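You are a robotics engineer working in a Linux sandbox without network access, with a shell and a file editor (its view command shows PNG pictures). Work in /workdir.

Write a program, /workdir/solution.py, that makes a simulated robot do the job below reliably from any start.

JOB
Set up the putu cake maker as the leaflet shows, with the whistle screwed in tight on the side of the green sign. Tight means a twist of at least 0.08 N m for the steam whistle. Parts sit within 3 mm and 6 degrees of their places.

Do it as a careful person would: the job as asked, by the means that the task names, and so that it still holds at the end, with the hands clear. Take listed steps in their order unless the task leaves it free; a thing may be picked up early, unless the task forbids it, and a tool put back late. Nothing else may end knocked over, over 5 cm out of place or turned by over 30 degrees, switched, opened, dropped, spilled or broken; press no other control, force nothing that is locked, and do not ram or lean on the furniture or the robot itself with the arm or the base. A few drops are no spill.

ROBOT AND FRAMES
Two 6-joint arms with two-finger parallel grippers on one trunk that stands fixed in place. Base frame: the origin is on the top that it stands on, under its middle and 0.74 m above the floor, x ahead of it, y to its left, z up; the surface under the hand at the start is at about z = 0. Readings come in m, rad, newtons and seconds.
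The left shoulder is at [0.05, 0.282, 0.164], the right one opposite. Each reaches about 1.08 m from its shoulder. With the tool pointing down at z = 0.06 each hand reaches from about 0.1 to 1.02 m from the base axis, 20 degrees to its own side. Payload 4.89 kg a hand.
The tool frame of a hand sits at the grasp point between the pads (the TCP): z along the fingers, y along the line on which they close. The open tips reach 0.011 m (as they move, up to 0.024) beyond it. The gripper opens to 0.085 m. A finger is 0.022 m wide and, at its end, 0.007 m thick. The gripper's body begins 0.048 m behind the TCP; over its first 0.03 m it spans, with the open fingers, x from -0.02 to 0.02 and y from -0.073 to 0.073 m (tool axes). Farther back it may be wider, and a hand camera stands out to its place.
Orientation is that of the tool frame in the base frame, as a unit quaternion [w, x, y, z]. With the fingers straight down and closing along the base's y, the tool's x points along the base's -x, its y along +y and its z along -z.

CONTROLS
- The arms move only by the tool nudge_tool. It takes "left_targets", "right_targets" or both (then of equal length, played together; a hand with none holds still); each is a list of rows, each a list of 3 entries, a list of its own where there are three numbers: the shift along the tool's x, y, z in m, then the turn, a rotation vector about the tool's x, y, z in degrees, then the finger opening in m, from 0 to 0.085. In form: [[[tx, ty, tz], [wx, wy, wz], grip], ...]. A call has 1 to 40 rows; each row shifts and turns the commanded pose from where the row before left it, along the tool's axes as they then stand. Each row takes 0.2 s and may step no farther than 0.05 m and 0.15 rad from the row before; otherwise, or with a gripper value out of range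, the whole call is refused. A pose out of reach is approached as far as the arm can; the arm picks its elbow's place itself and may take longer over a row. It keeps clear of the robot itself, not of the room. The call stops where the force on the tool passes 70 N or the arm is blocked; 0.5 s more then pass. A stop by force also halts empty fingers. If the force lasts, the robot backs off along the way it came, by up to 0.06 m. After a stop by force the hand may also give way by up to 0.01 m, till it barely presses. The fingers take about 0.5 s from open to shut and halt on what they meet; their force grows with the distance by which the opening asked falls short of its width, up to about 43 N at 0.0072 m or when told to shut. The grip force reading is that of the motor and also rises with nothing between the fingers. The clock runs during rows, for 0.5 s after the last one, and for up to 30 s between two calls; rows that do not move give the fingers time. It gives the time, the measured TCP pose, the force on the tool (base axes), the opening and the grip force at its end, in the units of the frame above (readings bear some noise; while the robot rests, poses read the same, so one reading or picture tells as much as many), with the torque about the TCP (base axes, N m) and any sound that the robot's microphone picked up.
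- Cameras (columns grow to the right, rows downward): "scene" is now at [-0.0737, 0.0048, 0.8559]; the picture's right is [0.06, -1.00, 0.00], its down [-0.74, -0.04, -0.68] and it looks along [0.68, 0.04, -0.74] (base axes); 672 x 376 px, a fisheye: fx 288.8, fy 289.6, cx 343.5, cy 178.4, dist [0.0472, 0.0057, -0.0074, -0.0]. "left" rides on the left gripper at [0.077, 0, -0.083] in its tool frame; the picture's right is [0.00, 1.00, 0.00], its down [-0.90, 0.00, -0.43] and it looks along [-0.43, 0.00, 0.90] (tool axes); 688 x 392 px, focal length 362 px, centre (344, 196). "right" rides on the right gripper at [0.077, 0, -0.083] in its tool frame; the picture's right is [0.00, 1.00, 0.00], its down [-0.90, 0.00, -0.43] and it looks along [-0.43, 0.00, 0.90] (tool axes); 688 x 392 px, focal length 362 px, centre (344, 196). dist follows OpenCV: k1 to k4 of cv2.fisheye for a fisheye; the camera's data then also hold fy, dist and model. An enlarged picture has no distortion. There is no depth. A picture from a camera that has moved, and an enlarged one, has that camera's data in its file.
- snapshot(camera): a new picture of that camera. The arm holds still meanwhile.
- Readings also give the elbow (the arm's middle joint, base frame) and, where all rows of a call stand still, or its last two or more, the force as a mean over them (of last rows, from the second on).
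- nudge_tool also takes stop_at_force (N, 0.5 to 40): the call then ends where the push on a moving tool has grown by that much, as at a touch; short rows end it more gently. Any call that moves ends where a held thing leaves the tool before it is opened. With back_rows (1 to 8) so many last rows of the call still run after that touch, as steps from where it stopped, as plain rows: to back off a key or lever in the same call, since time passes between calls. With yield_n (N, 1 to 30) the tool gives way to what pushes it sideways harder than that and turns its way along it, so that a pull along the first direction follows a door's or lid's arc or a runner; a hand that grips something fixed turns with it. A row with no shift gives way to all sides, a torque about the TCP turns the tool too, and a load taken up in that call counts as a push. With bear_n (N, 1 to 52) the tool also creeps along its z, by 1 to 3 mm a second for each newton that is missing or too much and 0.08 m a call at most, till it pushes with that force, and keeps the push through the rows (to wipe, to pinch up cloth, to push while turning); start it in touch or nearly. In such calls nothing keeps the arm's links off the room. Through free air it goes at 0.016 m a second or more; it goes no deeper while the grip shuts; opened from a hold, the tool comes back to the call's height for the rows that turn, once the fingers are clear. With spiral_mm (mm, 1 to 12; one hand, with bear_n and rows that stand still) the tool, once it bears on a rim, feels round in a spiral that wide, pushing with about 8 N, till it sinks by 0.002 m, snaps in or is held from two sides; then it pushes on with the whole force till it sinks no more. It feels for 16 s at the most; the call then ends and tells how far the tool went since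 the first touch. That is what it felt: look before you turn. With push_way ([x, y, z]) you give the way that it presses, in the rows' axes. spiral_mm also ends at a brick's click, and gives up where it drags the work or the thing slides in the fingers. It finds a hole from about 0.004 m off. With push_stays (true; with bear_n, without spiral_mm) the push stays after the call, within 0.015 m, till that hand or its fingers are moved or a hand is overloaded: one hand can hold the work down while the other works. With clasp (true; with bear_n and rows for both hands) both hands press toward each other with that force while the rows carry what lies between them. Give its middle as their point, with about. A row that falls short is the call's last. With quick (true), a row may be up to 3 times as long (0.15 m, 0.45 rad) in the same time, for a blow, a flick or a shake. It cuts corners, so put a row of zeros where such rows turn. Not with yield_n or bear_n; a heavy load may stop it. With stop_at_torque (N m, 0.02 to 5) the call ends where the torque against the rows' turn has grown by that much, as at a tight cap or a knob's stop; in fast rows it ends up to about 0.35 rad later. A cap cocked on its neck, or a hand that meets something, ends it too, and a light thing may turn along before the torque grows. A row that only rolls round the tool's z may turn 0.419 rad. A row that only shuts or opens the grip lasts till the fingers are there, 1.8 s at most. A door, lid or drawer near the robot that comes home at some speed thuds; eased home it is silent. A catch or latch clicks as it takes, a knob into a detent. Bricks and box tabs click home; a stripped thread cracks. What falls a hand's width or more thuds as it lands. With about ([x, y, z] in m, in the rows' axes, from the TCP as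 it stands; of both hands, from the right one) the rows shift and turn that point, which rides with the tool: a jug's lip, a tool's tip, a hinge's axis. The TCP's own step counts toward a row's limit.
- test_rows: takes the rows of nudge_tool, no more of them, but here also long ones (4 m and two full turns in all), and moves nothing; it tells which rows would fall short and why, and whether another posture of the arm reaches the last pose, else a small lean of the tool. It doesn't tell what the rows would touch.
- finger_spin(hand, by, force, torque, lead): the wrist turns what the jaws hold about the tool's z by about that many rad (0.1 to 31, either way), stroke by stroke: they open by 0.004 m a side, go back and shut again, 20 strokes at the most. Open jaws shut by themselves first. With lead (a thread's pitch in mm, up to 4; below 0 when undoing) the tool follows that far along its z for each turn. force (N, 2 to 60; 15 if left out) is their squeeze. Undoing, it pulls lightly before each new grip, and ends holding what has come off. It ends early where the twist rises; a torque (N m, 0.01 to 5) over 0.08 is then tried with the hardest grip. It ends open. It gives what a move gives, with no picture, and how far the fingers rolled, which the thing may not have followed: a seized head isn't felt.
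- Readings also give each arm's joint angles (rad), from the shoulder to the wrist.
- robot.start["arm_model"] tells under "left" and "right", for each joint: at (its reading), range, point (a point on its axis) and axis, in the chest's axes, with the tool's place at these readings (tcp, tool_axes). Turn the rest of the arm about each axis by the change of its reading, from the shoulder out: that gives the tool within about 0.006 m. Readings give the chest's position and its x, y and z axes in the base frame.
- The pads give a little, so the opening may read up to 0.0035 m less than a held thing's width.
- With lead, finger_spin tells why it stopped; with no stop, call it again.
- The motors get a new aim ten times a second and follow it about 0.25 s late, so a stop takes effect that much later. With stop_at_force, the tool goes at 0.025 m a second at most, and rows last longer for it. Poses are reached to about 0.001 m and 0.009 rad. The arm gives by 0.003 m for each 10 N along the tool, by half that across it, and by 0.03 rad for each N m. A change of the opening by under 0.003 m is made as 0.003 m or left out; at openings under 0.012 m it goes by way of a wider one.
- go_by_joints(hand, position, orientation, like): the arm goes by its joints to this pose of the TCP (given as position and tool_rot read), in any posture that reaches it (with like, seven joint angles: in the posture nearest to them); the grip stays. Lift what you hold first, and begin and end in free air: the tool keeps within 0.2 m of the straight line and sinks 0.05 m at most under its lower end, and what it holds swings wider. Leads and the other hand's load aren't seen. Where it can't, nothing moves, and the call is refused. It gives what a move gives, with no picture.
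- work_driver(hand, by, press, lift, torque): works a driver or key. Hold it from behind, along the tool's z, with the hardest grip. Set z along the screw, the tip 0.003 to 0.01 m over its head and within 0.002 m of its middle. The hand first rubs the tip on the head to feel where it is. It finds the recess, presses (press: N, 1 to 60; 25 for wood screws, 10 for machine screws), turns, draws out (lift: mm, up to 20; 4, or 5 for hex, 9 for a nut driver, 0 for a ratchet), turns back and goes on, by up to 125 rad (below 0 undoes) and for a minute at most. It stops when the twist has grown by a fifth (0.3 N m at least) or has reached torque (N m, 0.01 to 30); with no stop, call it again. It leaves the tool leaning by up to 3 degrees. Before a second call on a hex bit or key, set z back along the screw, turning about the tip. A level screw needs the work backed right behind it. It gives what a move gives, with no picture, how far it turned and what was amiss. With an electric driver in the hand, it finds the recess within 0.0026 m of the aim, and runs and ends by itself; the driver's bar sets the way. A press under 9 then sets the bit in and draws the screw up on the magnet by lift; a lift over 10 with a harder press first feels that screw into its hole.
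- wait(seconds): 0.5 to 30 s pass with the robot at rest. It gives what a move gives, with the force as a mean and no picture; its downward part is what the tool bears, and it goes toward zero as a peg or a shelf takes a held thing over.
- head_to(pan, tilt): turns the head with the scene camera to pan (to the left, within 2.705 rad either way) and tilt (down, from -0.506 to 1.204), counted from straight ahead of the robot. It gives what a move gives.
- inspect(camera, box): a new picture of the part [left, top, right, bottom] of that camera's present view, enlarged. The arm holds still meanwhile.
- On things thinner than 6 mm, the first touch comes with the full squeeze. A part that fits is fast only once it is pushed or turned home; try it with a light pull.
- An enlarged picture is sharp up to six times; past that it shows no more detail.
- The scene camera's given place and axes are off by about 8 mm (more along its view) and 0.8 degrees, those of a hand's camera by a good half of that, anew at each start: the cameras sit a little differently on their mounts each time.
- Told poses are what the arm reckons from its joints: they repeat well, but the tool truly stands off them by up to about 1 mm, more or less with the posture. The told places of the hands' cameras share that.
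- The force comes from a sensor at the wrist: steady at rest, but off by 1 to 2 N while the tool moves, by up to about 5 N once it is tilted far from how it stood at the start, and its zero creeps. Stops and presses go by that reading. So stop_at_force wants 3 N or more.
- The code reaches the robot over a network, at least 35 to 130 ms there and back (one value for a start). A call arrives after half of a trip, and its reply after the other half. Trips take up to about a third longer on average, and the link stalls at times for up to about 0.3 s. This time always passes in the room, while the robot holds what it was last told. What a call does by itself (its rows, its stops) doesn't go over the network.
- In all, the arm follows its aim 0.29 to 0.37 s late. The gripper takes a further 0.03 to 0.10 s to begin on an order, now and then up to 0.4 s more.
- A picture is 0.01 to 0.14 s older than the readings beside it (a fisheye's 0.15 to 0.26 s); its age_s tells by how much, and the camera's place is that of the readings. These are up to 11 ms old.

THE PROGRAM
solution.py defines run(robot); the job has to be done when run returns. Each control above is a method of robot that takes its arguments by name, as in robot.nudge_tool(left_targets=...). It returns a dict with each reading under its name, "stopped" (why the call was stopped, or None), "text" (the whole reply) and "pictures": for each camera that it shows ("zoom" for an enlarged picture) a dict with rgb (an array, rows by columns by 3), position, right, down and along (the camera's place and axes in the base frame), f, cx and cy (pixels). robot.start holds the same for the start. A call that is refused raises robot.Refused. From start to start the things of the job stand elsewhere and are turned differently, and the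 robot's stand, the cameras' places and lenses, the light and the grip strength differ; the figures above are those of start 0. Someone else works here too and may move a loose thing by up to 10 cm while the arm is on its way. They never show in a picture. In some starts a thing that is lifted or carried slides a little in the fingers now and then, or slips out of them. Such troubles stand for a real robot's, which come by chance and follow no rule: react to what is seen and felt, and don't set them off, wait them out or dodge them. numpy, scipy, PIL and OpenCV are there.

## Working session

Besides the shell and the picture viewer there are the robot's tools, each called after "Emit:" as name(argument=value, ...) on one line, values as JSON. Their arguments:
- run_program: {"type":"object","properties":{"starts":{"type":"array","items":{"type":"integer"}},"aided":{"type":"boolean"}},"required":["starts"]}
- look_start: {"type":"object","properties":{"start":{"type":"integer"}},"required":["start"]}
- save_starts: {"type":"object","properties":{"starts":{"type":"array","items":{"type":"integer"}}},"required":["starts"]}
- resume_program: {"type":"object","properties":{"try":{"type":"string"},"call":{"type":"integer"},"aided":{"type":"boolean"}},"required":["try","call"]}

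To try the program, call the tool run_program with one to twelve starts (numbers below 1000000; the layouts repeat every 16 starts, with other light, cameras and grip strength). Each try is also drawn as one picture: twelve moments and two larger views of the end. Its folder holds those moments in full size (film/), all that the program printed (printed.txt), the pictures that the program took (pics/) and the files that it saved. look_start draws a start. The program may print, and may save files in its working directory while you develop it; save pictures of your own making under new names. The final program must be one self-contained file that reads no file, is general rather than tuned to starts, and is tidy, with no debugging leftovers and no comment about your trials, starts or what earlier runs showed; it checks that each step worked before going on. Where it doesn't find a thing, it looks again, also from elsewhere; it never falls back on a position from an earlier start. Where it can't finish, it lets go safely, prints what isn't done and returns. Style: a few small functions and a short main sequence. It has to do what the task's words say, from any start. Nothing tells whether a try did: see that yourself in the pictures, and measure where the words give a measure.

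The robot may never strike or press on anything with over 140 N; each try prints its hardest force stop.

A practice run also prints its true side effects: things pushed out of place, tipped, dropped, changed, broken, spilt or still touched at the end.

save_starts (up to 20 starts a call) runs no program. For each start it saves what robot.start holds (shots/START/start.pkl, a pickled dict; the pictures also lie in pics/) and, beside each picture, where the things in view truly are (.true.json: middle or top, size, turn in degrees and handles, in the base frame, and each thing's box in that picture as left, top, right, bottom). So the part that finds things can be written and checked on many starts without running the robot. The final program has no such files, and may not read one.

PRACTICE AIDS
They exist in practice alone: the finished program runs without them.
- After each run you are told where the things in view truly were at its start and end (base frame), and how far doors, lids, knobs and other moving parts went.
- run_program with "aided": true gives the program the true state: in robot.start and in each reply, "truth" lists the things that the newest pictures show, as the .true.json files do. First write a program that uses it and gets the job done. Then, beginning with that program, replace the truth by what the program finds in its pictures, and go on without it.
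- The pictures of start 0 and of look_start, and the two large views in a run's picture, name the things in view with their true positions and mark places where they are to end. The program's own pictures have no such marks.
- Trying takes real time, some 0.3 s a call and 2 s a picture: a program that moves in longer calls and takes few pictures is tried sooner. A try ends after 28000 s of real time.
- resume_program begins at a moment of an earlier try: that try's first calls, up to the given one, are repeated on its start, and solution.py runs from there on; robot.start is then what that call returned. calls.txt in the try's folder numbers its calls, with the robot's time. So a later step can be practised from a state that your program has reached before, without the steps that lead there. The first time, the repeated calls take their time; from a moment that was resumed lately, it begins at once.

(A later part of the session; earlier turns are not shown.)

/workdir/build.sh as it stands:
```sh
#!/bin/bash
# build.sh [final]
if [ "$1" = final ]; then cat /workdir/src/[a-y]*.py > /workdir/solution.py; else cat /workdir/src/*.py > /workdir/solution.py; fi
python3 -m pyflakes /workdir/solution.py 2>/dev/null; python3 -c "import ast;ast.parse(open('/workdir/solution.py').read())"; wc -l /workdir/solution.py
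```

```bash
cd /workdir && export OMP_NUM_THREADS=1; (timeout 570 python3 kin.py 0 1 2 3 4 5 6 > k0.txt 2>&1 &) ; timeout 570 python3 kin.py 8 9 10 11 12 13 14 15 > k1.txt 2>&1; sleep 5; cat k0.txt k1.txt | cut -c1-420
```

```text
0 bR(0/0)>0 lR(4/4)>0 wR(0/14)>14>0 nL(0/0)>0 nL(0/0)>0 nR(0/0)>0 nL(0/0)>0 sL(0/0)>0 sL(0/0)>0 sL(0/0)>0 sR(39/12)>30 mR(0/0)>0 mR(0/29)>29 mR(0/0)>0 mR(0/0)>0 cpu 70 sim 386
1 bR(0/0)>0 lR(0/0)>0 wR(0/14)>14>0 nR(0/0)>0 nR(0/0)>0 nR(0/0)>0 nR(60/31)>29 sR(0/0)>0 sR(0/0)>0 sR(0/0)>0 sR(0/0)>0 mR(0/0)>0 mR(0/14)>14 mR(0/0)>0 mR(0/0)>0 cpu 108 sim 353
2 lR(0/0)>0 wR(0/14)>14>0 nR(0/0)>0 nR(0/0)>0 nL(0/0)>0 nL(0/0)>0 sR(0/0)>0 sL(0/0)>0 sL(0/0)>0 sR(0/0)>0 mR(0/29)>29 mR(0/0)>0 mR(0/0)>0 mR(89/60)>29 cpu 123 sim 372
3 lR(0/0)>0 wR(0/14)>14>0 nL(0/0)>0 nR(0/0)>0 nL(0/0)>0 nR(60/31)>29 sL(0/0)>0 sL(0/14)>14 sL(0/0)>0 sL(0/0)>0 mR(0/0)>0 mR(0/0)>0 mR(0/14)>14 mR(0/0)>0 cpu 82 sim 374
4 bR(4/4)>0 lR(0/0)>0 wR(0/14)>14>0 nR(0/0)>0 nR(0/0)>0 nL(0/0)>0 nR(60/32)>30 sR(0/0)>0 sR(0/0)>0 sL(0/0)>0 sL(0/0)>0 mR(0/29)>29 mR(0/0)>0 mR(0/0)>0 mR(0/0)>0 cpu 83 sim 373
5 bR(0/0)>0 lR(0/0)>0 wR(0/14)>14>0 nL(0/0)>0 nR(5/5)>0 nR(0/0)>0 nL(0/0)>0 sL(0/0)>0 sL(0/0)>0 sR(0/0)>0 sL(0/0)>0 mR(0/14)>14 mR(0/0)>0 mR(0/14)>14 mR(0/14)>14 cpu 60 sim 381
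2 [ 183. -427.   21.] (1, 'mould') R(t87 l60 w59 c3.0) [the right arm has no clear way.] >15 REST87 L(t87 l42 w19 c1.4) >45 cpu 27
11 [ 294. -191.   99.] (100, 'leaflet') R(t87 l42 w19 c1.4) >45 cpu 18
8 [ 232. -199.   21.] (19, 'maker') R(t87 l30 w59 c3.0) >3 REST87 R(t87 l42 w19 c1.4) >45 cpu 30
0 [ 268. -302.   21.] (3, 'maker') R(t87 l30 w59 c3.0) >3 REST87 L(t87 l42 w19 c1.4) >45 cpu 46
0 [ 196. -216.   99.] (100, 'leaflet') R(t87 l42 w19 c1.4) >45 cpu 10
1 [ 280. -300.   99.] (100, 'leaflet') R(t87 l3 w19 c0.9) >3 REST87 L(t87 l27 w19 c1.4) >60 cpu 18
8 [ 356. -322.   21.] (26, 'stands') R(t87 l3 w19 c0.9) >3 REST87 R(t87 l27 w19 c1.4) >60 cpu 18
3 [ 227. -329.   21.] (21, 'maker') [there is no way to grip a whistle.] FAILED cpu 128
1 [ 265. -264.   99.] (100, 'leaflet') R(t87 l57 w19 c1.4) >30 cpu 9
8 lR(0/0)>0 wR(0/14)>14>0 nL(0/0)>0 nL(0/14)>14 nL(0/0)>0 nL(0/0)>0 sL(0/0)>0 sL(0/14)>14 sL(0/0)>0 sL(0/0)>0 mR(0/0)>0 mR(0/14)>14 mR(0/14)>14 mR(0/0)>0 cpu 55 sim 355
9 lR(0/0)>0 wR(0/14)>14>0 nL(0/0)>0 nL(0/0)>0 nL(0/14)>14 nL(0/0)>0 sL(0/29)>29 sL(0/0)>0 sL(0/0)>0 sL(0/0)>0 mR(0/0)>0 mR(0/0)>0 mR(0/29)>29 mR(0/14)>14 cpu 55 sim 368
10 bR(0/0)>0 lR(0/0)>0 wR(0/14)>14>0 nR(0/0)>0 nR(5/5)>0 nR(0/0)>0 nL(0/0)>0 sL(0/0)>0 sL(0/0)>0 sR(0/0)>0 sR(0/0)>0 mR(0/0)>0 mR(0/14)>14 mR(0/0)>0 mR(0/0)>0 cpu 96 sim 369
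11 lR(0/0)>0 wR(0/14)>14>0 nL(0/0)>0 nL(0/0)>0 nL(0/0)>0 nR(0/0)>0 sL(0/0)>0 sL(0/0)>0 sL(0/0)>0 sL(0/0)>0 mR(0/29)>29 mR(0/0)>0 mR(0/0)>0 mR(0/0)>0 cpu 78 sim 360
12 bR(0/0)>0 lR(0/0)>0 wR(0/14)>14>0 nL(0/0)>0 nL(0/14)>14 nL(0/0)>0 nL(0/0)>0 sR(0/0)>0 sL(0/0)>0 sL(0/0)>0 sL(0/14)>14 mR(0/14)>14 mR(0/0)>0 mR(0/0)>0 mR(0/0)>0 cpu 80 sim 393
13 lR(0/0)>0 wR(0/14)>14>0 nL(0/0)>0 nL(0/14)>14 nL(0/0)>0 nL(61/16)>44 sL(0/0)>0 sL(0/0)>0 sL(0/14)>14 sL(0/0)>0 mR(0/14)>14 mR(0/0)>0 mR(0/14)>14 mR(90/45)>44 cpu 86 sim 367
14 bR(3/3)>0 lR(0/0)>0 wR(0/14)>14>0 nR(0/0)>0 nR(0/14)>14 nR(48/33)>14 nL(60/17)>45 sR(0/0)>0 sL(0/14)>15 sL(0/0)>0 sL(0/0)>0 mR(0/29)>29 mR(0/0)>0 mR(0/0)>0 mR(0/14)>14 cpu 113 sim 394
```

```bash
cd /workdir && sed -i 's/^DROPS, MAXDROPS.*/DROPS, MAXDROPS, SEED, MAXEVENTS, MAXTIME = dict(whistle=.6, nozzle=.15, strainer=.45), 4, 0, 10, 3000/' src/z_debug.py && ./build.sh
```

```text
1641 /workdir/solution.py
```

Emit:
run_program(starts=[50,53,56,59,60,61,66,67], aided=true)

```text
start 50: the program ran to its end; ended at 589 s after 257 calls; force stops 0; side effects: none; picture: runs/032_start50/film.png
truly, at the start (base frame, m): putu boiler middle [0.249, -0.168, 0.05], turned 108.0 degrees; boiler lid middle [0.43, -0.105, 0.03], turned -91.0 degrees; steam nozzle middle [0.175, 0.117, 0.032], turned -117.0 degrees; brass strainer middle [0.232, 0.268, 0.023], turned 9.0 degrees; putu bamboo mould middle [0.204, -0.388, 0.042], turned 12.0 degrees; steam nozzle middle [0.299, 0.102, 0.034], turned -91.0 degrees; brass strainer middle [0.301, 0.187, 0.023], turned -91.0 degrees; putu bamboo mould middle [0.428, -0.412, 0.042], turned -84.0 degrees; steam nozzle middle [0.463, 0.232, 0.032], turned 71.0 degrees; brass strainer middle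 [0.366, 0.138, 0.023], turned -124.0 degrees; putu bamboo mould middle [0.548, -0.348, 0.018], turned 91.0 degrees; steam nozzle middle [0.336, 0.255, 0.032], turned -167.0 degrees; brass strainer middle [0.495, 0.087, 0.023], turned 142.0 degrees; putu bamboo mould middle [0.348, -0.442, 0.042], turned 32.0 degrees; steam whistle middle [0.29, -0.412, 0.049], turned -91.0 degrees; putu cake maker leaflet middle [0.635, 0.16, 0.133], turned -90.0 degrees
truly, at the end (base frame, m): putu boiler middle [0.248, -0.167, 0.05], turned 108.0 degrees; boiler lid middle [0.248, -0.167, 0.095], turned 108.0 degrees; steam nozzle middle [0.175, 0.117, 0.032], turned -117.0 degrees; brass strainer middle [0.232, 0.268, 0.023], turned 9.0 degrees; putu bamboo mould middle [0.204, -0.388, 0.042], turned 12.0 degrees; steam nozzle middle [0.299, 0.102, 0.034], turned -91.0 degrees; brass strainer middle [0.301, 0.187, 0.023], turned -91.0 degrees; putu bamboo mould middle [0.428, -0.412, 0.042], turned -84.0 degrees; steam nozzle middle [0.463, 0.232, 0.032], turned 71.0 degrees; brass strainer middle [0.366, 0.138, 0.023], turned -124.0 degrees; putu bamboo mould middle [0.548, -0.348, 0.018], turned 91.0 degrees; steam nozzle middle [0.336, 0.255, 0.032], turned -167.0 degrees; brass strainer middle [0.495, 0.087, 0.023], turned 142.0 degrees; putu bamboo mould middle [0.348, -0.442, 0.042], turned 32.0 degrees; steam whistle middle [0.373, -0.097, 0.021], turned -30.0 degrees
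c80 p25 right TESTDROP whistle.; c117 p32 right TESTDROP whistle.; c141 p37 left TESTDROP whistle.; c165 p44 right TESTDROP whistle.; c188 p51 fingers met something.; c204 p57 there is no way to grip whistle.; c224 p65 there is no way to grip whistle.; c243 p72 there is no way to grip whistle.; c255 p76 Not done: there is no way to grip whistle. On lid so far: [].
real 1108 s, cpu 271 s, sim 589 s, calls 257, pictures 77

start 53: the program ran to its end; ended at 1164 s after 545 calls; force stops 0; side effects: none; picture: runs/032_start53/film.png
truly, at the start (base frame, m): putu boiler middle [0.241, -0.15, 0.05], turned -104.0 degrees; boiler lid middle [0.43, -0.13, 0.03], turned -90.0 degrees; steam nozzle middle [0.22, 0.075, 0.034], turned -90.0 degrees; brass strainer middle [0.187, 0.172, 0.023], turned 151.0 degrees; steam nozzle middle [0.441, 0.234, 0.032], turned 88.0 degrees; brass strainer middle [0.296, 0.16, 0.023], turned -90.0 degrees; putu bamboo mould middle [0.282, -0.39, 0.042], turned 147.0 degrees; steam nozzle middle [0.415, 0.05, 0.033], turned 97.0 degrees; brass strainer middle [0.346, 0.227, 0.023], turned 98.0 degrees; putu bamboo mould middle [0.327, -0.484, 0.042], turned 83.0 degrees; steam nozzle middle [0.494, 0.054, 0.032], turned 54.0 degrees; brass strainer middle [0.364, 0.143, 0.023], turned -112.0 degrees; putu bamboo mould middle [0.466, -0.383, 0.042], turned 75.0 degrees; steam whistle middle [0.295, -0.44, 0.049], turned -90.0 degrees; putu cake maker leaflet middle [0.635, 0.11, 0.133], turned -90.0 degrees
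truly, at the end (base frame, m): putu boiler middle [0.255, -0.138, 0.05], turned -103.0 degrees; boiler lid middle [0.254, -0.138, 0.095], turned -103.0 degrees; steam nozzle middle [0.244, -0.18, 0.096], turned -100.0 degrees; brass strainer middle [0.243, -0.179, 0.115], turned 49.0 degrees; putu bamboo mould middle [0.263, -0.095, 0.136], turned 168.0 degrees; steam nozzle middle [0.23, -0.241, 0.096], turned 73.0 degrees; brass strainer middle [0.278, -0.036, 0.115], turned -86.0 degrees; putu bamboo mould middle [0.278, -0.035, 0.136], turned 149.0 degrees; steam nozzle middle [0.278, -0.035, 0.096], turned 99.0 degrees; brass strainer middle [0.229, -0.242, 0.115], turned 59.0 degrees; putu bamboo mould middle [0.229, -0.241, 0.136], turned 136.0 degrees; steam nozzle middle [0.264, -0.095, 0.096], turned 101.0 degrees; brass strainer middle [0.264, -0.096, 0.115], turned -110.0 degrees; putu bamboo mould middle [0.243, -0.18, 0.136], turned 77.0 degrees; steam whistle middle [0.215, -0.129, 0.111], turned -76.0 degrees
c97 p29 right TESTDROP whistle.; c120 p35 left TESTDROP whistle.; c174 p46 left TESTDROP nozzle.; c230 p57 left TESTDROP nozzle.; c471 p100 maker is no longer where it was.; c487 p104 maker is no longer where it was.; c520 p110 maker is no longer where it was.; c543 p115 The putu cake maker is set up.
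real 2098 s, cpu 361 s, sim 1164 s, calls 545, pictures 116

start 56: the program ran to its end; ended at 1730 s after 762 calls; force stops 0; side effects: none; picture: runs/032_start56/film.png
truly, at the start (base frame, m): putu boiler middle [0.215, -0.054, 0.05], turned -120.0 degrees; boiler lid middle [0.437, -0.046, 0.03], turned -90.0 degrees; steam nozzle middle [0.19, 0.22, 0.032], turned -13.0 degrees; putu bamboo mould middle [0.227, -0.311, 0.042], turned -96.0 degrees; steam nozzle middle [0.406, 0.227, 0.032], turned -66.0 degrees; brass strainer middle [0.422, 0.337, 0.023], turned 5.0 degrees; putu bamboo mould middle [0.325, -0.444, 0.042], turned -31.0 degrees; steam nozzle middle [0.38, 0.16, 0.034], turned -90.0 degrees; brass strainer middle [0.334, 0.242, 0.023], turned 82.0 degrees; putu bamboo mould middle [0.505, -0.324, 0.042], turned 163.0 degrees; steam nozzle middle [0.456, 0.159, 0.034], turned -90.0 degrees; brass strainer middle [0.475, 0.248, 0.023], turned -178.0 degrees; putu bamboo mould middle [0.384, -0.221, 0.042], turned -127.0 degrees; steam whistle middle [0.3, -0.355, 0.049], turned -90.0 degrees; blue work board middle [0.342, -0.045, 0.014], turned -90.0 degrees; putu cake maker leaflet middle [0.63, 0.194, 0.133], turned -91.0 degrees
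truly, at the end (base frame, m): putu boiler middle [0.215, -0.054, 0.05], turned -120.0 degrees; boiler lid middle [0.214, -0.055, 0.095], turned -120.0 degrees; steam nozzle middle [0.236, -0.017, 0.096], turned 47.0 degrees; brass strainer middle [0.266, 0.037, 0.115], turned 19.0 degrees; putu bamboo mould middle [0.227, -0.311, 0.042], turned -96.0 degrees; steam nozzle middle [0.162, -0.147, 0.096], turned -156.0 degrees; brass strainer middle [0.192, -0.094, 0.115], turned 5.0 degrees; putu bamboo mould middle [0.325, -0.444, 0.042], turned -31.0 degrees; steam nozzle middle [0.266, 0.037, 0.096], turned -120.0 degrees; brass strainer middle [0.314, 0.067, 0.027], turned 1.0 degrees; putu bamboo mould middle [0.505, -0.324, 0.042], turned 163.0 degrees; steam nozzle middle [0.192, -0.093, 0.096], turned -45.0 degrees; brass strainer middle [0.235, -0.017, 0.115], turned -177.0 degrees; putu bamboo mould middle [0.384, -0.221, 0.042], turned -127.0 degrees; steam whistle middle [0.179, -0.035, 0.111], turned -23.0 degrees; putu cake maker leaflet middle [0.63, 0.194, 0.133], turned -91.0 degrees
truly, parts that move: noodle crank turns from 0 (shut) to 360 (open) degrees: 0 at the start, 0 to 0 on the way, 0 at the end
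DEV LIMIT
c94 p31 right TESTDROP whistle.; c119 p37 left TESTDROP whistle.; c162 p44 right TESTDROP whistle.; c193 p51 whistle doesn't sit.; c308 p73 left TESTDROP strainer.; c467 p121 there is no way to grip a strainer.; c516 p142 there is no way to grip a strainer.; c569 p167 there is no way to grip a strainer.; c626 p196 there is no way to grip a strainer.; c657 p209 there is no way to grip a strainer.; c691 p223 there is no way to grip a strainer.; c736 p246 there is no way to grip a strainer.
real 3003 s, cpu 787 s, sim 1730 s, calls 762, pictures 257

start 59: the program ran to its end; ended at 899 s after 491 calls; force stops 0; side effects: none; picture: runs/032_start59/film.png
truly, at the start (base frame, m): putu boiler middle [0.275, -0.13, 0.05], turned -90.0 degrees; boiler lid middle [0.43, -0.13, 0.03], turned -90.0 degrees; steam nozzle middle [0.254, 0.227, 0.032], turned -99.0 degrees; brass strainer middle [0.178, 0.09, 0.023], turned 173.0 degrees; putu bamboo mould middle [0.227, -0.384, 0.042], turned -116.0 degrees; steam nozzle middle [0.296, 0.075, 0.034], turned -90.0 degrees; brass strainer middle [0.357, 0.14, 0.023], turned -76.0 degrees; putu bamboo mould middle [0.502, -0.406, 0.042], turned -96.0 degrees; steam nozzle middle [0.358, 0.217, 0.032], turned 96.0 degrees; brass strainer middle [0.469, 0.236, 0.023], turned 174.0 degrees; putu bamboo mould middle [0.395, -0.46, 0.042], turned -78.0 degrees; steam nozzle middle [0.448, 0.075, 0.034], turned -90.0 degrees; brass strainer middle [0.486, 0.164, 0.023], turned 108.0 degrees; putu bamboo mould middle [0.426, -0.382, 0.042], turned -173.0 degrees; steam whistle middle [0.295, -0.44, 0.049], turned -90.0 degrees; putu cake maker leaflet middle [0.627, 0.107, 0.133], turned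 -90.0 degrees
truly, at the end (base frame, m): putu boiler middle [0.275, -0.13, 0.05], turned -90.0 degrees; boiler lid middle [0.275, -0.129, 0.095], turned -90.0 degrees; steam nozzle middle [0.275, -0.086, 0.096], turned 21.0 degrees; brass strainer middle [0.275, -0.024, 0.115], turned 163.0 degrees; putu bamboo mould middle [0.227, -0.384, 0.042], turned -116.0 degrees; steam nozzle middle [0.274, -0.023, 0.096], turned -148.0 degrees; brass strainer middle [0.412, -0.139, 0.023], turned 18.0 degrees; putu bamboo mould middle [0.502, -0.406, 0.042], turned -96.0 degrees; steam nozzle middle [0.275, -0.174, 0.096], turned 52.0 degrees; brass strainer middle [0.415, -0.049, 0.023], turned 111.0 degrees; putu bamboo mould middle [0.395, -0.46, 0.042], turned -78.0 degrees; steam nozzle middle [0.276, -0.235, 0.096], turned 176.0 degrees; brass strainer middle [0.387, 0.12, 0.028], turned -129.0 degrees; putu bamboo mould middle [0.426, -0.382, 0.042], turned -173.0 degrees; steam whistle middle [0.235, -0.13, 0.111], turned -83.0 degrees
c66 p25 fingers missed lid.; c89 p31 right row 5 (right hand): held thing left tool.; c186 p50 left TESTDROP nozzle.; c271 p64 left TESTDROP strainer.; c299 p68 strainer doesn't go in.; c317 p72 strainer doesn't show in fingers.; c345 p76 strainer doesn't go in.; c359 p78 left TESTDROP strainer.; c390 p85 strainer doesn't go in.; c417 p90 strainer is no longer where it was.; c467 p99 strainer doesn't go in.; c478 p102 Not done: strainer doesn't go in. On lid so far: ['whistle', 'nozzle', 'nozzle', 'nozzle', 'nozzle'].
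real 1585 s, cpu 196 s, sim 899 s, calls 491, pictures 104

start 60: the program ran to its end; ended at 1262 s after 573 calls; force stops 0; side effects: none; picture: runs/032_start60/film.png
truly, at the start (base frame, m): putu boiler middle [0.167, -0.044, 0.05], turned 82.0 degrees; boiler lid middle [0.43, -0.03, 0.03], turned -90.0 degrees; brass strainer middle [0.212, 0.222, 0.023], turned 135.0 degrees; putu bamboo mould middle [0.273, -0.254, 0.042], turned 9.0 degrees; steam nozzle middle [0.296, 0.175, 0.034], turned -90.0 degrees; brass strainer middle [0.402, 0.284, 0.023], turned -37.0 degrees; steam nozzle middle [0.488, 0.242, 0.032], turned 164.0 degrees; brass strainer middle [0.391, 0.211, 0.023], turned 108.0 degrees; putu bamboo mould middle [0.391, -0.271, 0.042], turned -81.0 degrees; steam nozzle middle [0.498, 0.335, 0.032], turned 14.0 degrees; brass strainer middle [0.339, 0.344, 0.023], turned -72.0 degrees; putu bamboo mould middle [0.477, -0.305, 0.042], turned -170.0 degrees; steam whistle middle [0.295, -0.34, 0.049], turned -90.0 degrees; putu cake maker leaflet middle [0.635, 0.21, 0.133], turned -90.0 degrees; blue work board middle [0.335, -0.03, 0.014], turned -90.0 degrees
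truly, at the end (base frame, m): putu boiler middle [0.203, -0.048, 0.05], turned 82.0 degrees; boiler lid middle [0.202, -0.048, 0.095], turned 82.0 degrees; steam nozzle middle [0.196, -0.092, 0.096], turned 144.0 degrees; brass strainer middle [0.298, 0.121, 0.028], turned 142.0 degrees; putu bamboo mould middle [0.273, -0.254, 0.042], turned 9.0 degrees; steam nozzle middle [0.187, -0.153, 0.096], turned -98.0 degrees; brass strainer middle [0.195, -0.092, 0.115], turned -60.0 degrees; putu bamboo mould middle [0.372, -0.408, 0.042], turned 177.0 degrees; steam nozzle middle [0.209, -0.005, 0.096], turned 111.0 degrees; brass strainer middle [0.188, -0.154, 0.115], turned -19.0 degrees; putu bamboo mould middle [0.391, -0.271, 0.042], turned -81.0 degrees; steam nozzle middle [0.218, 0.056, 0.096], turned 65.0 degrees; brass strainer middle [0.208, -0.005, 0.115], turned -49.0 degrees; putu bamboo mould middle [0.477, -0.305, 0.042], turned -170.0 degrees; steam whistle middle [0.242, -0.054, 0.111], turned -82.0 degrees
c86 p29 whistle is no longer where it was.; c211 p50 fingers missed strainer.; c234 p56 left TESTDROP strainer.; c274 p64 right TESTDROP strainer.; c297 p68 right TESTDROP strainer.; c337 p76 left TESTDROP strainer.; c432 p112 strainer is no longer where it was.; c571 p175 Not done: a strainer is nowhere in sight. On lid so far: ['whistle', 'nozzle', 'nozzle', 'nozzle', 'nozzle', 'strainer', 'strainer', 'strainer'].
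real 2225 s, cpu 481 s, sim 1262 s, calls 573, pictures 176

start 61: the program ran to its end; ended at 844 s after 382 calls; force stops 0; side effects: none; picture: runs/032_start61/film.png
truly, at the start (base frame, m): putu boiler middle [0.226, -0.059, 0.05], turned -121.0 degrees; boiler lid middle [0.43, -0.03, 0.03], turned -90.0 degrees; steam nozzle middle [0.22, 0.175, 0.034], turned -90.0 degrees; putu bamboo mould middle [0.216, -0.303, 0.042], turned -128.0 degrees; steam nozzle middle [0.297, 0.356, 0.032], turned -91.0 degrees; brass strainer middle [0.49, 0.267, 0.023], turned -15.0 degrees; putu bamboo mould middle [0.298, -0.424, 0.042], turned 147.0 degrees; steam nozzle middle [0.487, 0.334, 0.032], turned -75.0 degrees; brass strainer middle [0.375, 0.231, 0.023], turned -176.0 degrees; putu bamboo mould middle [0.393, -0.347, 0.042], turned 132.0 degrees; steam nozzle middle [0.324, 0.132, 0.027], turned -120.0 degrees; brass strainer middle [0.493, 0.185, 0.023], turned 7.0 degrees; putu bamboo mould middle [0.546, -0.404, 0.019], turned -97.0 degrees; steam whistle middle [0.295, -0.34, 0.049], turned -90.0 degrees; blue work board middle [0.335, -0.03, 0.014], turned -90.0 degrees; putu cake maker leaflet middle [0.629, 0.178, 0.133], turned -89.0 degrees
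truly, at the end (base frame, m): putu boiler middle [0.226, -0.059, 0.05], turned -121.0 degrees; boiler lid middle [0.226, -0.059, 0.095], turned -121.0 degrees; steam nozzle middle [0.28, 0.032, 0.096], turned -90.0 degrees; brass strainer middle [0.204, -0.097, 0.115], turned -10.0 degrees; putu bamboo mould middle [0.279, 0.032, 0.136], turned 20.0 degrees; steam nozzle middle [0.249, -0.022, 0.096], turned -76.0 degrees; brass strainer middle [0.173, -0.15, 0.115], turned -102.0 degrees; putu bamboo mould middle [0.204, -0.097, 0.136], turned 138.0 degrees; steam nozzle middle [0.204, -0.097, 0.096], turned -30.0 degrees; putu bamboo mould middle [0.249, -0.021, 0.136], turned 147.0 degrees; steam nozzle middle [0.172, -0.15, 0.096], turned -76.0 degrees; brass strainer middle [0.249, -0.022, 0.115], turned 11.0 degrees; putu bamboo mould middle [0.173, -0.149, 0.136], turned 88.0 degrees; steam whistle middle [0.192, -0.039, 0.111], turned -106.0 degrees
c317 p69 fingers missed mould.; c380 p84 The putu cake maker is set up.
real 1563 s, cpu 233 s, sim 844 s, calls 382, pictures 85

start 66: the program ran to its end; ended at 1189 s after 509 calls; force stops 0; side effects: none; picture: runs/032_start66/film.png
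truly, at the start (base frame, m): putu boiler middle [0.249, -0.168, 0.05], turned 108.0 degrees; boiler lid middle [0.43, -0.105, 0.03], turned -91.0 degrees; steam nozzle middle [0.175, 0.117, 0.032], turned -117.0 degrees; brass strainer middle [0.232, 0.268, 0.023], turned 9.0 degrees; putu bamboo mould middle [0.204, -0.388, 0.042], turned 12.0 degrees; steam nozzle middle [0.299, 0.102, 0.034], turned -91.0 degrees; brass strainer middle [0.301, 0.187, 0.023], turned -91.0 degrees; putu bamboo mould middle [0.428, -0.412, 0.042], turned -84.0 degrees; steam nozzle middle [0.463, 0.232, 0.032], turned 71.0 degrees; brass strainer middle [0.366, 0.138, 0.023], turned -124.0 degrees; putu bamboo mould middle [0.548, -0.348, 0.018], turned 91.0 degrees; steam nozzle middle [0.336, 0.255, 0.032], turned -167.0 degrees; brass strainer middle [0.495, 0.087, 0.023], turned 142.0 degrees; putu bamboo mould middle [0.348, -0.442, 0.042], turned 32.0 degrees; steam whistle middle [0.29, -0.412, 0.049], turned -91.0 degrees; putu cake maker leaflet middle [0.635, 0.16, 0.133], turned -90.0 degrees
truly, at the end (base frame, m): putu boiler middle [0.249, -0.168, 0.05], turned 108.0 degrees; boiler lid middle [0.248, -0.168, 0.095], turned 108.0 degrees; steam nozzle middle [0.261, -0.21, 0.096], turned 179.0 degrees; brass strainer middle [0.215, -0.066, 0.115], turned -122.0 degrees; putu bamboo mould middle [0.28, -0.27, 0.136], turned 0.0 degrees; steam nozzle middle [0.28, -0.269, 0.096], turned -98.0 degrees; brass strainer middle [0.234, -0.124, 0.115], turned -87.0 degrees; putu bamboo mould middle [0.261, -0.21, 0.136], turned -110.0 degrees; steam nozzle middle [0.216, -0.066, 0.096], turned 35.0 degrees; brass strainer middle [0.28, -0.269, 0.115], turned -31.0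 degrees; putu bamboo mould middle [0.215, -0.066, 0.136], turned -58.0 degrees; steam nozzle middle [0.234, -0.125, 0.096], turned 160.0 degrees; brass strainer middle [0.261, -0.21, 0.115], turned 133.0 degrees; putu bamboo mould middle [0.234, -0.125, 0.136], turned 42.0 degrees; steam whistle middle [0.286, -0.156, 0.111], turned -46.0 degrees
c84 p27 right TESTDROP whistle.; c104 p32 right TESTDROP whistle.; c123 p36 right TESTDROP whistle.; c164 p45 left TESTDROP whistle.; c180 p49 fingers met something.; c201 p53 fingers met something.; c223 p59 fingers met something.; c507 p109 The putu cake maker is set up.
real 2114 s, cpu 366 s, sim 1188 s, calls 509, pictures 110

start 67: the program ran to its end; ended at 1053 s after 488 calls; force stops 0; side effects: none; picture: runs/032_start67/film.png
truly, at the start (base frame, m): putu boiler middle [0.274, -0.146, 0.05], turned -92.0 degrees; boiler lid middle [0.435, -0.195, 0.03], turned -100.0 degrees; steam nozzle middle [0.177, 0.12, 0.032], turned 82.0 degrees; brass strainer middle [0.193, 0.225, 0.023], turned 148.0 degrees; steam nozzle middle [0.456, 0.013, 0.032], turned -72.0 degrees; brass strainer middle [0.303, 0.144, 0.023], turned -92.0 degrees; putu bamboo mould middle [0.331, -0.543, 0.042], turned -141.0 degrees; steam nozzle middle [0.38, 0.102, 0.027], turned 110.0 degrees; brass strainer middle [0.438, 0.227, 0.023], turned -10.0 degrees; putu bamboo mould middle [0.342, -0.406, 0.042], turned 102.0 degrees; steam nozzle middle [0.365, 0.168, 0.032], turned -173.0 degrees; brass strainer middle [0.353, 0.234, 0.023], turned 121.0 degrees; putu bamboo mould middle [0.457, -0.423, 0.042], turned 28.0 degrees; putu cake maker leaflet middle [0.635, 0.11, 0.133], turned -90.0 degrees
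truly, at the end (base frame, m): putu boiler middle [0.274, -0.146, 0.05], turned -92.0 degrees; boiler lid middle [0.274, -0.146, 0.095], turned -91.0 degrees; steam nozzle middle [0.276, -0.04, 0.096], turned 80.0 degrees; brass strainer middle [0.274, -0.102, 0.115], turned -95.0 degrees; putu bamboo mould middle [0.272, -0.19, 0.136], turned -105.0 degrees; steam nozzle middle [0.275, -0.102, 0.096], turned -13.0 degrees; brass strainer middle [0.276, -0.041, 0.115], turned -94.0 degrees; putu bamboo mould middle [0.27, -0.252, 0.136], turned -98.0 degrees; steam nozzle middle [0.271, -0.252, 0.096], turned -51.0 degrees; brass strainer middle [0.27, -0.252, 0.115], turned -28.0 degrees; putu bamboo mould middle [0.276, -0.04, 0.136], turned 101.0 degrees; steam nozzle middle [0.272, -0.19, 0.096], turned 141.0 degrees; brass strainer middle [0.272, -0.19, 0.115], turned 121.0 degrees; putu bamboo mould middle [0.275, -0.102, 0.136], turned 72.0 degrees; steam whistle middle [0.234, -0.145, 0.111], turned 43.0 degrees
c83 p26 right TESTDROP whistle.; c125 p34 left TESTDROP whistle.; c170 p48 right TESTDROP whistle.; c190 p52 right TESTDROP whistle.; c486 p102 The putu cake maker is set up.
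real 1902 s, cpu 327 s, sim 1053 s, calls 488, pictures 103
```

```bash
cd /workdir; awk '$1>="c255" || length($1)>4' runs/032_start59/log.txt | grep -n "" | sed -n '/c2[6-9][0-9] /,$p' | grep -v "raised\|identify.*score 0\.[012]" | cut -d: -f2- | cut -c1-215 | head -120
```

```text
c264 t520 p64 recheck True strainer [178.3  90.1  22.4] tilt 0 yaw -0.0 score 0.64 moved [ 0.2 -1.8  0.9] 0.5 deg err [ 0.3  0.1 -0.6] (true tilt 0)
c267 t524 p64 reached left lean 1 grasp [-0.   0.  29.4] slant 0 w 0.027
c269 t527 p64 took strainer grip 26.7 -> 26.7
c271 t531 p64    nudge_tool stopped: TESTDROP strainer [0.5, 0.0, -0.9] [0.01, 0.08, 0.02]
c271 t531 p64 ## Mishap: the left arm was stopped: TESTDROP strainer.
c281 t544 p66 scanned [275. -23.   0.] mmmmsss
c281 t544 p66 ======== fill strainer
c286 t553 p67 recheck True strainer [357.1 139.9  22. ] tilt 0 yaw -0.0 score 0.66 moved [-1.  -2.7  0.8] 0.6 deg err [ 0.1 -0.1 -1. ] (true tilt 0)
c289 t557 p67 reached left lean 0 grasp [-0.   0.  29.4] slant 0 w 0.027
c291 t560 p67 took strainer grip 26.7 -> 26.7
c294 t563 p68 sight maker [ 275.1 -129.7   75.5] tilt 0 yaw -89.6 score 0.54 moved [ 0.1 -0.  -0.5] 0.2 deg err [ 0.1 -0.7 -1. ] (true tilt 0)
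c294 t563 p68 load strainer [275.2 -23.9 161.9] tilt 1 yaw -0.0 score 0.45 slid [-0.8 -0.2 -0.2] 0.9 deg err [ 0.2  0.1 -1.1] (true tilt 0)
c298 t569 p68    feel went [ 0.4  0.8 -1.7] short of goal [ 0.7 -0.3 23. ] [ 0.2 -1.4  2.8]
c299 t570 p68 ## Mishap: the strainer doesn't go in.
c303 t577 p68    nudge_tool stopped: TESTDROP strainer [0.4, -1.0, -1.1] [0.13, 0.08, -0.01]
c312 t586 p71 identify [357. 219.  13.] -> strainer [358.5 220.5  22.8] tilt 178 yaw 180.0 score 0.46 err [ 0.5  0.5 -0.2] (true tilt 180)
c312 t586 p71 scanned [273. -23.   0.] mmmmsss
c312 t586 p71 ======== fill strainer
c317 t599 p72 ## Mishap: the strainer doesn't show in the fingers.
c327 t616 p74 scanned [411. -51.   0.] mmmmsss
c327 t616 p74 ======== fill strainer
c332 t625 p75 recheck True strainer [486.2 163.7  22.7] tilt 0 yaw -0.0 score 0.64 moved [ 0.2 -1.  -0.5] 0.6 deg err [ 0.2 -0.3 -0.3] (true tilt 0)
c335 t629 p75 reached left lean 0 grasp [-0.   0.  29.4] slant 0 w 0.027
c337 t632 p75 took strainer grip 26.7 -> 26.7
c340 t636 p76 sight maker [ 275.1 -129.6   75.4] tilt 0 yaw -89.4 score 0.54 moved [-0.   0.1 -0.1] 0.2 deg err [ 0.1 -0.7 -1.1] (true tilt 0)
c340 t636 p76 load strainer [274.8 -23.9 159.3] tilt 0 yaw 0.1 score 0.47 slid [-1.1 -0.3  1.2] 0.7 deg err [ 0.8  0.1 -1.7] (true tilt 0)
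c344 t642 p76    feel went [ 0.   0.6 -2.3] short of goal [ 0.3 -0.2 22.3] [ 0.6 -1.8  2.9]
c345 t643 p76 ## Mishap: the strainer doesn't go in.
c355 t657 p78 scanned [272. -22.   0.] mmmmss
c355 t657 p78 ======== fill strainer
c359 t666 p78    nudge_tool stopped: TESTDROP strainer [0.5, -0.5, -0.9] [0.06, 0.09, 0.01]
c359 t666 p78 ## Mishap: the left arm was stopped: TESTDROP strainer.
c372 t683 p81 identify [392. 119.  13.] -> strainer [381.4 125.3  33.1] tilt 78 yaw 22.3 score 0.36 err [-5.6  5.3  5.1] (true tilt 106)
c374 t683 p83 scanned [296.  72.   0.] mmmmsss
c374 t683 p83 ======== fill strainer
c377 t701 p84 recheck True strainer [469.1 235.9  22.9] tilt 0 yaw 0.0 score 0.64 moved [ 0.  -0.8 -0.4] 0.4 deg err [ 0.1 -0.1 -0.1] (true tilt 0)
c380 t704 p84 reached left lean 0 grasp [-0.   0.  29.4] slant 0 w 0.027
c382 t707 p84 took strainer grip 26.7 -> 26.7
c385 t711 p85 sight maker [ 275.1 -129.7   75.3] tilt 0 yaw -89.4 score 0.55 moved [-0.  -0.1 -0.1] 0.0 deg err [ 0.1 -0.8 -1.2] (true tilt 0)
c385 t711 p85 load strainer [274.2 -23.3 159.3] tilt 1 yaw 0.6 score 0.47 slid [-0.8  0.1  1.2] 0.7 deg err [ 0.2 -0.3 -0.7] (true tilt 0)
c389 t717 p85    feel went [-1.   0.3 -0.7] short of goal [-0.  -0.5 23.3] [ 0.8 -0.4  3.1]
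c390 t718 p85 ## Mishap: the strainer doesn't go in.
c400 t730 p87 scanned [272. -23.   0.] mmmmss
c400 t730 p87 ======== fill strainer
c405 t739 p88 sight maker [ 275.  -129.6   75.5] tilt 0 yaw -89.5 score 0.57 moved [-0.   0.1  0.2] 0.1 deg err [ 0.  -0.7 -1. ] (true tilt 0)
c405 t739 p88 load strainer [275.  -22.  161.7] tilt 1 yaw 0.6 score 0.47 slid [ 0.1 -0.1 -2.9] 1.0 deg err [ 1.   0.  -1.3] (true tilt 0)
c405 t739 p88 put strainer  [-106.    0.   14.] None
c408 t744 p89 load strainer [416.9 -50.   58.9] tilt 1 yaw 14.9 score 0.50 slid [-0.   0.1 -0. ] 0.3 deg err [ 0.9 -0.  -1.1] (true tilt 1)
c412 t749 p89    feel went [ 0.3  0.8 -5.1] short of goal [-0.1  0.2  4.4] [ 0.3 -0.8 -0.4]
c414 t752 p89 put strainer REST [-80.  80.  12.] [-0.   0.  -0.6]
c417 t763 p90 recheck False strainer [381.4 125.3  33.1] tilt 78 yaw 22.3 score 0.24 moved [0. 0. 0.] 0.0 deg err [-5.6  5.3  5.1] (true tilt 106)
c417 t763 p90 ## Mishap: the strainer is no longer where it was.
c430 t784 p93 recheck False strainer [381.4 125.3  33.1] tilt 78 yaw 22.3 score 0.22 moved [0. 0. 0.] 0.0 deg err [-5.6  5.3  5.1] (true tilt 106)
c432 t784 p95 scanned [413. 148.   0.] mmmmss
c432 t784 p95 ======== fill strainer
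c435 t801 p96 identify [359. 208.  11.] -> strainer [357.9 219.3  21.7] tilt 179 yaw 180.0 score 0.40 err [-0.1 -0.7 -1.3] (true tilt 180)
c435 t801 p96 recheck True strainer [357.9 219.3  21.6] tilt 179 yaw -180.0 score 0.42 moved [-0.4 -0.8 -1.2] 2.9 deg err [-0.1 -0.7 -1.4] (true tilt 180)
c438 t806 p96 reached left lean 76 grasp [ 0.  15.5 -3.1] slant 105 w 0.037
c440 t809 p96 took strainer grip 37.2 -> 37.2
c440 t809 p96 put strainer  [-106.    0.   14.] None
c440 t809 p96 put strainer REST [-20. 100.  12.] None
c443 t817 p97 load strainer [ 438.1 -109.5  108.4] tilt 44 yaw 0.2 score 0.36 slid [ 0.3  0.9 -0.2] 1.2 deg err [ 0.1 -1.5  0.4] (true tilt 45)
c447 t822 p97    feel went [-0.1 -0.7 -9.4] short of goal [ 0.  -0.3 -0.4] [-0.4 -3.1  0. ]
c449 t826 p97 put strainer REST [-20. 100.  12.] [ 0.1 -0.3 -5.4]
c454 t840 p98 recheck True strainer [415.1 -49.7  22.5] tilt 0 yaw 15.0 score 0.63 moved [-0.6  0.6  0.1] 0.8 deg err [ 0.1  0.3 -0.5] (true tilt 0)
c457 t844 p98 reached right lean 1 grasp [-0.  -0.  29.4] slant 0 w 0.027
c459 t847 p98 took strainer grip 26.7 -> 26.7
c462 t851 p99 sight maker [ 275.2 -129.4   76.5] tilt 0 yaw -89.5 score 0.56 moved [0.1 0.2 0.9] 0.1 deg err [ 0.1 -0.5 -0. ] (true tilt 0)
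c462 t851 p99 load strainer [273.8 -24.6 160.7] tilt 0 yaw -59.3 score 0.48 slid [-0.3 -0.5 -0.1] 0.5 deg err [ 0.8  0.4 -0.3] (true tilt 1)
c466 t856 p99    feel went [-0.9 -0.9 -2.1] short of goal [ 0.   0.1 22.7] [1.3 1.3 2.1]
c467 t858 p99 ## Mishap: the strainer doesn't go in.
c478 t875 p102 recheck False strainer [ 435.7 -110.5   69.4] tilt 45 yaw 0.1 score 0.00 moved [0. 0. 0.] 0.0 deg err [23.7 28.5 46.4] (true tilt 180)
c478 t875 p102 scanned [272. -25.   0.] mmmm
c478 t875 p102 ## Not done: the strainer doesn't go in. On the lid so far: ['whistle', 'nozzle', 'nozzle', 'nozzle', 'nozzle'].
c483 t886 p103 load strainer [415.7 -50.4  60.9] tilt 1 yaw -59.9 score 0.51 slid [-0.1  0.  -3. ] 1.1 deg err [ 0.7 -0.4 -0.1] (true tilt 0)
c487 t891 p103    feel went [-0.2  0.  -4.9] short of goal [0.3 0.8 4.6] [1.7 0.8 0.3]
c489 t894 p103 put strainer REST [-80.  80.  12.] [ 0.4  0.9 -0.4]
```

```bash
cd /workdir && grep -v "raised\|identify.*score 0\.[01]\|sight" runs/032_start66/log.txt | sed -n '/^c164 /,/^c262 /p' | cut -c1-215 | head -60; echo; grep -v "raised\|identify.*score 0\.[01]\|sight" runs/032_start50/log.txt | sed -n '/^c165 /,$p' | cut -c1-215 | head -40
```

```text
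c164 t322 p45    nudge_tool stopped: TESTDROP whistle [-0.7, 0.5, 1.0] [-0.04, 0.03, -0.02]
c164 t322 p45 ## Mishap: the left arm was stopped: TESTDROP whistle.
c173 t339 p48 identify [387. -42.  13.] -> whistle [409.6 -42.8  12.4] tilt 87 yaw 179.7 score 0.41 err [ 0.6  1.2 -8.6] (true tilt 87)
c173 t339 p48 scanned [389. -51.   0.] mmmmnnnnssssw
c173 t339 p48 ======== fill whistle
c176 t363 p49 identify [413. -43.  12.] -> whistle [410.7 -44.2  17.2] tilt 88 yaw -179.9 score 0.47 err [ 1.7 -0.2 -3.8] (true tilt 87)
c176 t363 p49 recheck True whistle [409.1 -44.2  21. ] tilt 87 yaw 179.9 score 0.47 moved [-0.1 -1.2 -0. ] 0.0 deg err [ 0.1 -0.2  0. ] (true tilt 87)
c180 t370 p49 ## Mishap: the fingers met something.
c193 t393 p52 identify [410. -44.  12.] -> whistle [409.9 -43.3  13.6] tilt 87 yaw 179.7 score 0.46 err [ 0.9  0.7 -7.4] (true tilt 87)
c193 t393 p52 recheck True whistle [409.1 -43.4  21. ] tilt 87 yaw 179.6 score 0.46 moved [0.  0.6 0. ] 0.3 deg err [0.1 0.6 0. ] (true tilt 87)
c193 t393 p52 scanned [362. -44.   0.] mmmmnnnnssssw
c193 t393 p52 ======== fill whistle
c197 t418 p53 identify [413. -43.  12.] -> whistle [410.1 -44.3  18.4] tilt 87 yaw 179.7 score 0.43 err [ 1.1 -0.3 -2.6] (true tilt 87)
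c197 t418 p53 recheck True whistle [409.  -44.3  21. ] tilt 87 yaw 179.7 score 0.43 moved [-0.1 -0.7  0. ] 0.2 deg err [-0.  -0.3  0. ] (true tilt 87)
c201 t424 p53 ## Mishap: the fingers met something.
c212 t441 p56 identify [410. -44.  12.] -> whistle [408.6 -43.9  21.6] tilt 87 yaw -179.8 score 0.21 err [-0.4  0.1  0.6] (true tilt 87)
c212 t441 p56 recheck True whistle [408.8 -38.8  21. ] tilt 87 yaw 179.7 score 0.25 moved [-0.2  4.8 -0. ] 1.4 deg err [-0.2  5.2  0. ] (true tilt 87)
c214 t441 p58 scanned [362. -44.   0.] mmmmnnnnssssw
c214 t441 p58 ======== fill whistle
c219 t472 p59 identify [413. -39.  12.] -> whistle [410.3 -44.   18.3] tilt 87 yaw -179.8 score 0.35 err [ 1.3  0.  -2.7] (true tilt 87)
c219 t472 p59 recheck True whistle [409.1 -43.9  21. ] tilt 87 yaw -179.8 score 0.35 moved [ 0.4 -4.3  0. ] 1.6 deg err [0.1 0.1 0. ] (true tilt 87)
c223 t478 p59 ## Mishap: the fingers met something.
c236 t501 p62 identify [410. -44.  12.] -> whistle [409.7 -43.7  13.1] tilt 87 yaw -179.9 score 0.27 err [ 0.7  0.3 -7.9] (true tilt 87)
c236 t501 p62 recheck True whistle [408.8 -43.7  21. ] tilt 87 yaw -179.9 score 0.27 moved [-0.4 -0.5 -0. ] 1.4 deg err [-0.2  0.3  0. ] (true tilt 87)
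c237 t501 p63 scanned [362. -43.   0.] mmmmnnnnssssw
c237 t501 p63 ======== fill whistle
c240 t524 p64 identify [410. -44.  12.] -> whistle [409.2 -44.   20.2] tilt 86 yaw 179.8 score 0.42 err [ 0.2 -0.  -0.8] (true tilt 87)
c240 t524 p64 recheck True whistle [409.1 -44.   21. ] tilt 87 yaw 180.0 score 0.42 moved [0.3 0.3 0. ] 1.1 deg err [ 0.1 -0.   0. ] (true tilt 87)
c243 t530 p64 reached left lean 27 grasp [-16.8   0.   52.7] slant 60 w 0.019
c245 t533 p64 took whistle grip 18.6 -> 18.6
c248 t539 p65 load whistle [ 287.3 -155.9  154.1] tilt 0 yaw -102.4 score 0.43 slid [-0.   0.5  0.6] 0.6 deg err [ 0.3 -0.9  1.1] (true tilt 1)
c252 t546 p65    feel went [-0.3 -0.4 -9.8] short of goal [-0.4 -0.2  8.2] [-1.3  0.9  0. ]
c254 t550 p65 put whistle  [  0. -40.  -9.] [-0.  -0.5  3.3]
c255 t550 p66 recheck True whistle [ 287.8 -156.2  114. ] tilt 1 yaw -102.5 score 0.46 moved [ 0.2  0.1 -0.3] 0.7 deg err [ 0.8 -1.2  0. ] (true tilt 0)
c255 t550 p66 sits True [ 0.1 -0.5  3.6] 0.8 deg
c261 t581 p67   spin fingers rolled: 6.283 strokes: 3 [0.2878, -0.1553, 0.1409] 0.0281
c262 t608 p67   spin fingers rolled: 6.283 strokes: 3 [0.2878, -0.1558, 0.1401] 0.0281

c165 t357 p44    nudge_tool stopped: TESTDROP whistle [-0.2, -0.7, -5.1] [0.51, 0.2, -0.13]
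c165 t357 p44 ## Mishap: the right arm was stopped: TESTDROP whistle.
c176 t372 p47 recheck True strainer [366.1 138.2  22.6] tilt 0 yaw 0.0 score 0.51 moved [-0.  -0.1 -1.5] 0.8 deg err [ 0.1  0.2 -0.4] (true tilt 0)
c177 t372 p48 identify [369. -41.  13.] -> whistle [357.7 -19.8  15.1] tilt 85 yaw -57.6 score 0.33 err [ 0.7 -0.8 -5.9] (true tilt 87)
c179 t372 p50 scanned [353. -13.   0.] mmmmnnnnssssw
c179 t372 p50 ======== fill whistle
c184 t402 p51 identify [356. -16.  12.] -> whistle [357.3 -18.5  18.6] tilt 86 yaw -63.3 score 0.34 err [ 0.3  0.5 -2.4] (true tilt 87)
c184 t402 p51 recheck True whistle [357.7 -19.4  21. ] tilt 87 yaw -51.3 score 0.34 moved [-0.8 -0.2  0. ] 2.1 deg err [ 0.7 -0.4  0. ] (true tilt 87)
c188 t409 p51 ## Mishap: the fingers met something.
c199 t423 p54 recheck False whistle [357.7 -19.4  21. ] tilt 87 yaw -51.3 score 0.00 moved [0. 0. 0.] 0.0 deg err [-15.3  77.6   0. ] (true tilt 87)
c200 t423 p55 identify [ 361. -118.   13.] -> whistle [373.5 -97.6  17.8] tilt 89 yaw -128.0 score 0.33 err [ 0.5 -0.6 -3.2] (true tilt 87)
c201 t423 p56 scanned [378. -62.   0.] mmmmnnnnssssw
c201 t423 p56 ======== fill whistle
c204 t447 p57 identify [373. -97.  12.] -> whistle [372.  -98.7  16.9] tilt 86 yaw -126.1 score 0.33 err [-1.  -1.7 -4.1] (true tilt 87)
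c204 t447 p57 recheck True whistle [372.1 -98.7  21. ] tilt 87 yaw -125.9 score 0.33 moved [-1.3 -1.4 -0. ] 0.3 deg err [-0.9 -1.7  0. ] (true tilt 87)
c204 t447 p57 ## Mishap: there is no way to grip the whistle.
c215 t467 p60 recheck True whistle [373.6 -96.6  21. ] tilt 87 yaw -126.0 score 0.47 moved [1.3 2.3 0. ] 0.6 deg err [0.6 0.4 0. ] (true tilt 87)
c219 t467 p64 scanned [ 366. -109.    0.] mmmmnnnnssssw
c219 t467 p64 ======== fill whistle
c224 t500 p65 identify [373. -97.  12.] -> whistle [372.  -98.7  18.4] tilt 84 yaw -126.0 score 0.35 err [-1.  -1.7 -2.6] (true tilt 87)
c224 t500 p65 recheck True whistle [372.  -98.7  21. ] tilt 87 yaw -125.2 score 0.35 moved [-1.4 -2.2 -0. ] 0.5 deg err [-1.  -1.7  0. ] (true tilt 87)
c224 t500 p65 ## Mishap: there is no way to grip the whistle.
c237 t527 p68 identify [372. -99.  12.] -> whistle [372.5 -97.4  16.9] tilt 88 yaw -126.4 score 0.43 err [-0.5 -0.4 -4.1] (true tilt 87)
c237 t527 p68 recheck True whistle [372.4 -97.5  21. ] tilt 87 yaw -126.4 score 0.43 moved [0.2 1.3 0. ] 0.5 deg err [-0.6 -0.5  0. ] (true tilt 87)
c240 t527 p71 scanned [ 367. -108.    0.] mmmmnnnnssssw
c240 t527 p71 ======== fill whistle
c243 t556 p72 identify [372. -97.  12.] -> whistle [372.2 -98.6  18. ] tilt 85 yaw -126.0 score 0.34 err [-0.8 -1.6 -3. ] (true tilt 87)
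c243 t556 p72 recheck True whistle [372.2 -98.7  21. ] tilt 87 yaw -125.7 score 0.34 moved [-0.  -1.3 -0. ] 0.4 deg err [-0.8 -1.7  0. ] (true tilt 87)
c243 t556 p72 ## Mishap: there is no way to grip the whistle.
c254 t579 p75 identify [373. -98.  12.] -> whistle [373.8 -96.6  18.1] tilt 88 yaw -126.8 score 0.43 err [ 0.8  0.4 -2.9] (true tilt 87)
c254 t579 p75 recheck True whistle [373.7 -96.7  21. ] tilt 87 yaw -126.3 score 0.43 moved [1.2 2.2 0. ] 0.7 deg err [0.7 0.3 0. ] (true tilt 87)
c255 t579 p76 scanned [ 363. -110.    0.] mmmmnnnnssssw
c255 t579 p76 ## Not done: there is no way to grip the whistle. On the lid so far: [].
```

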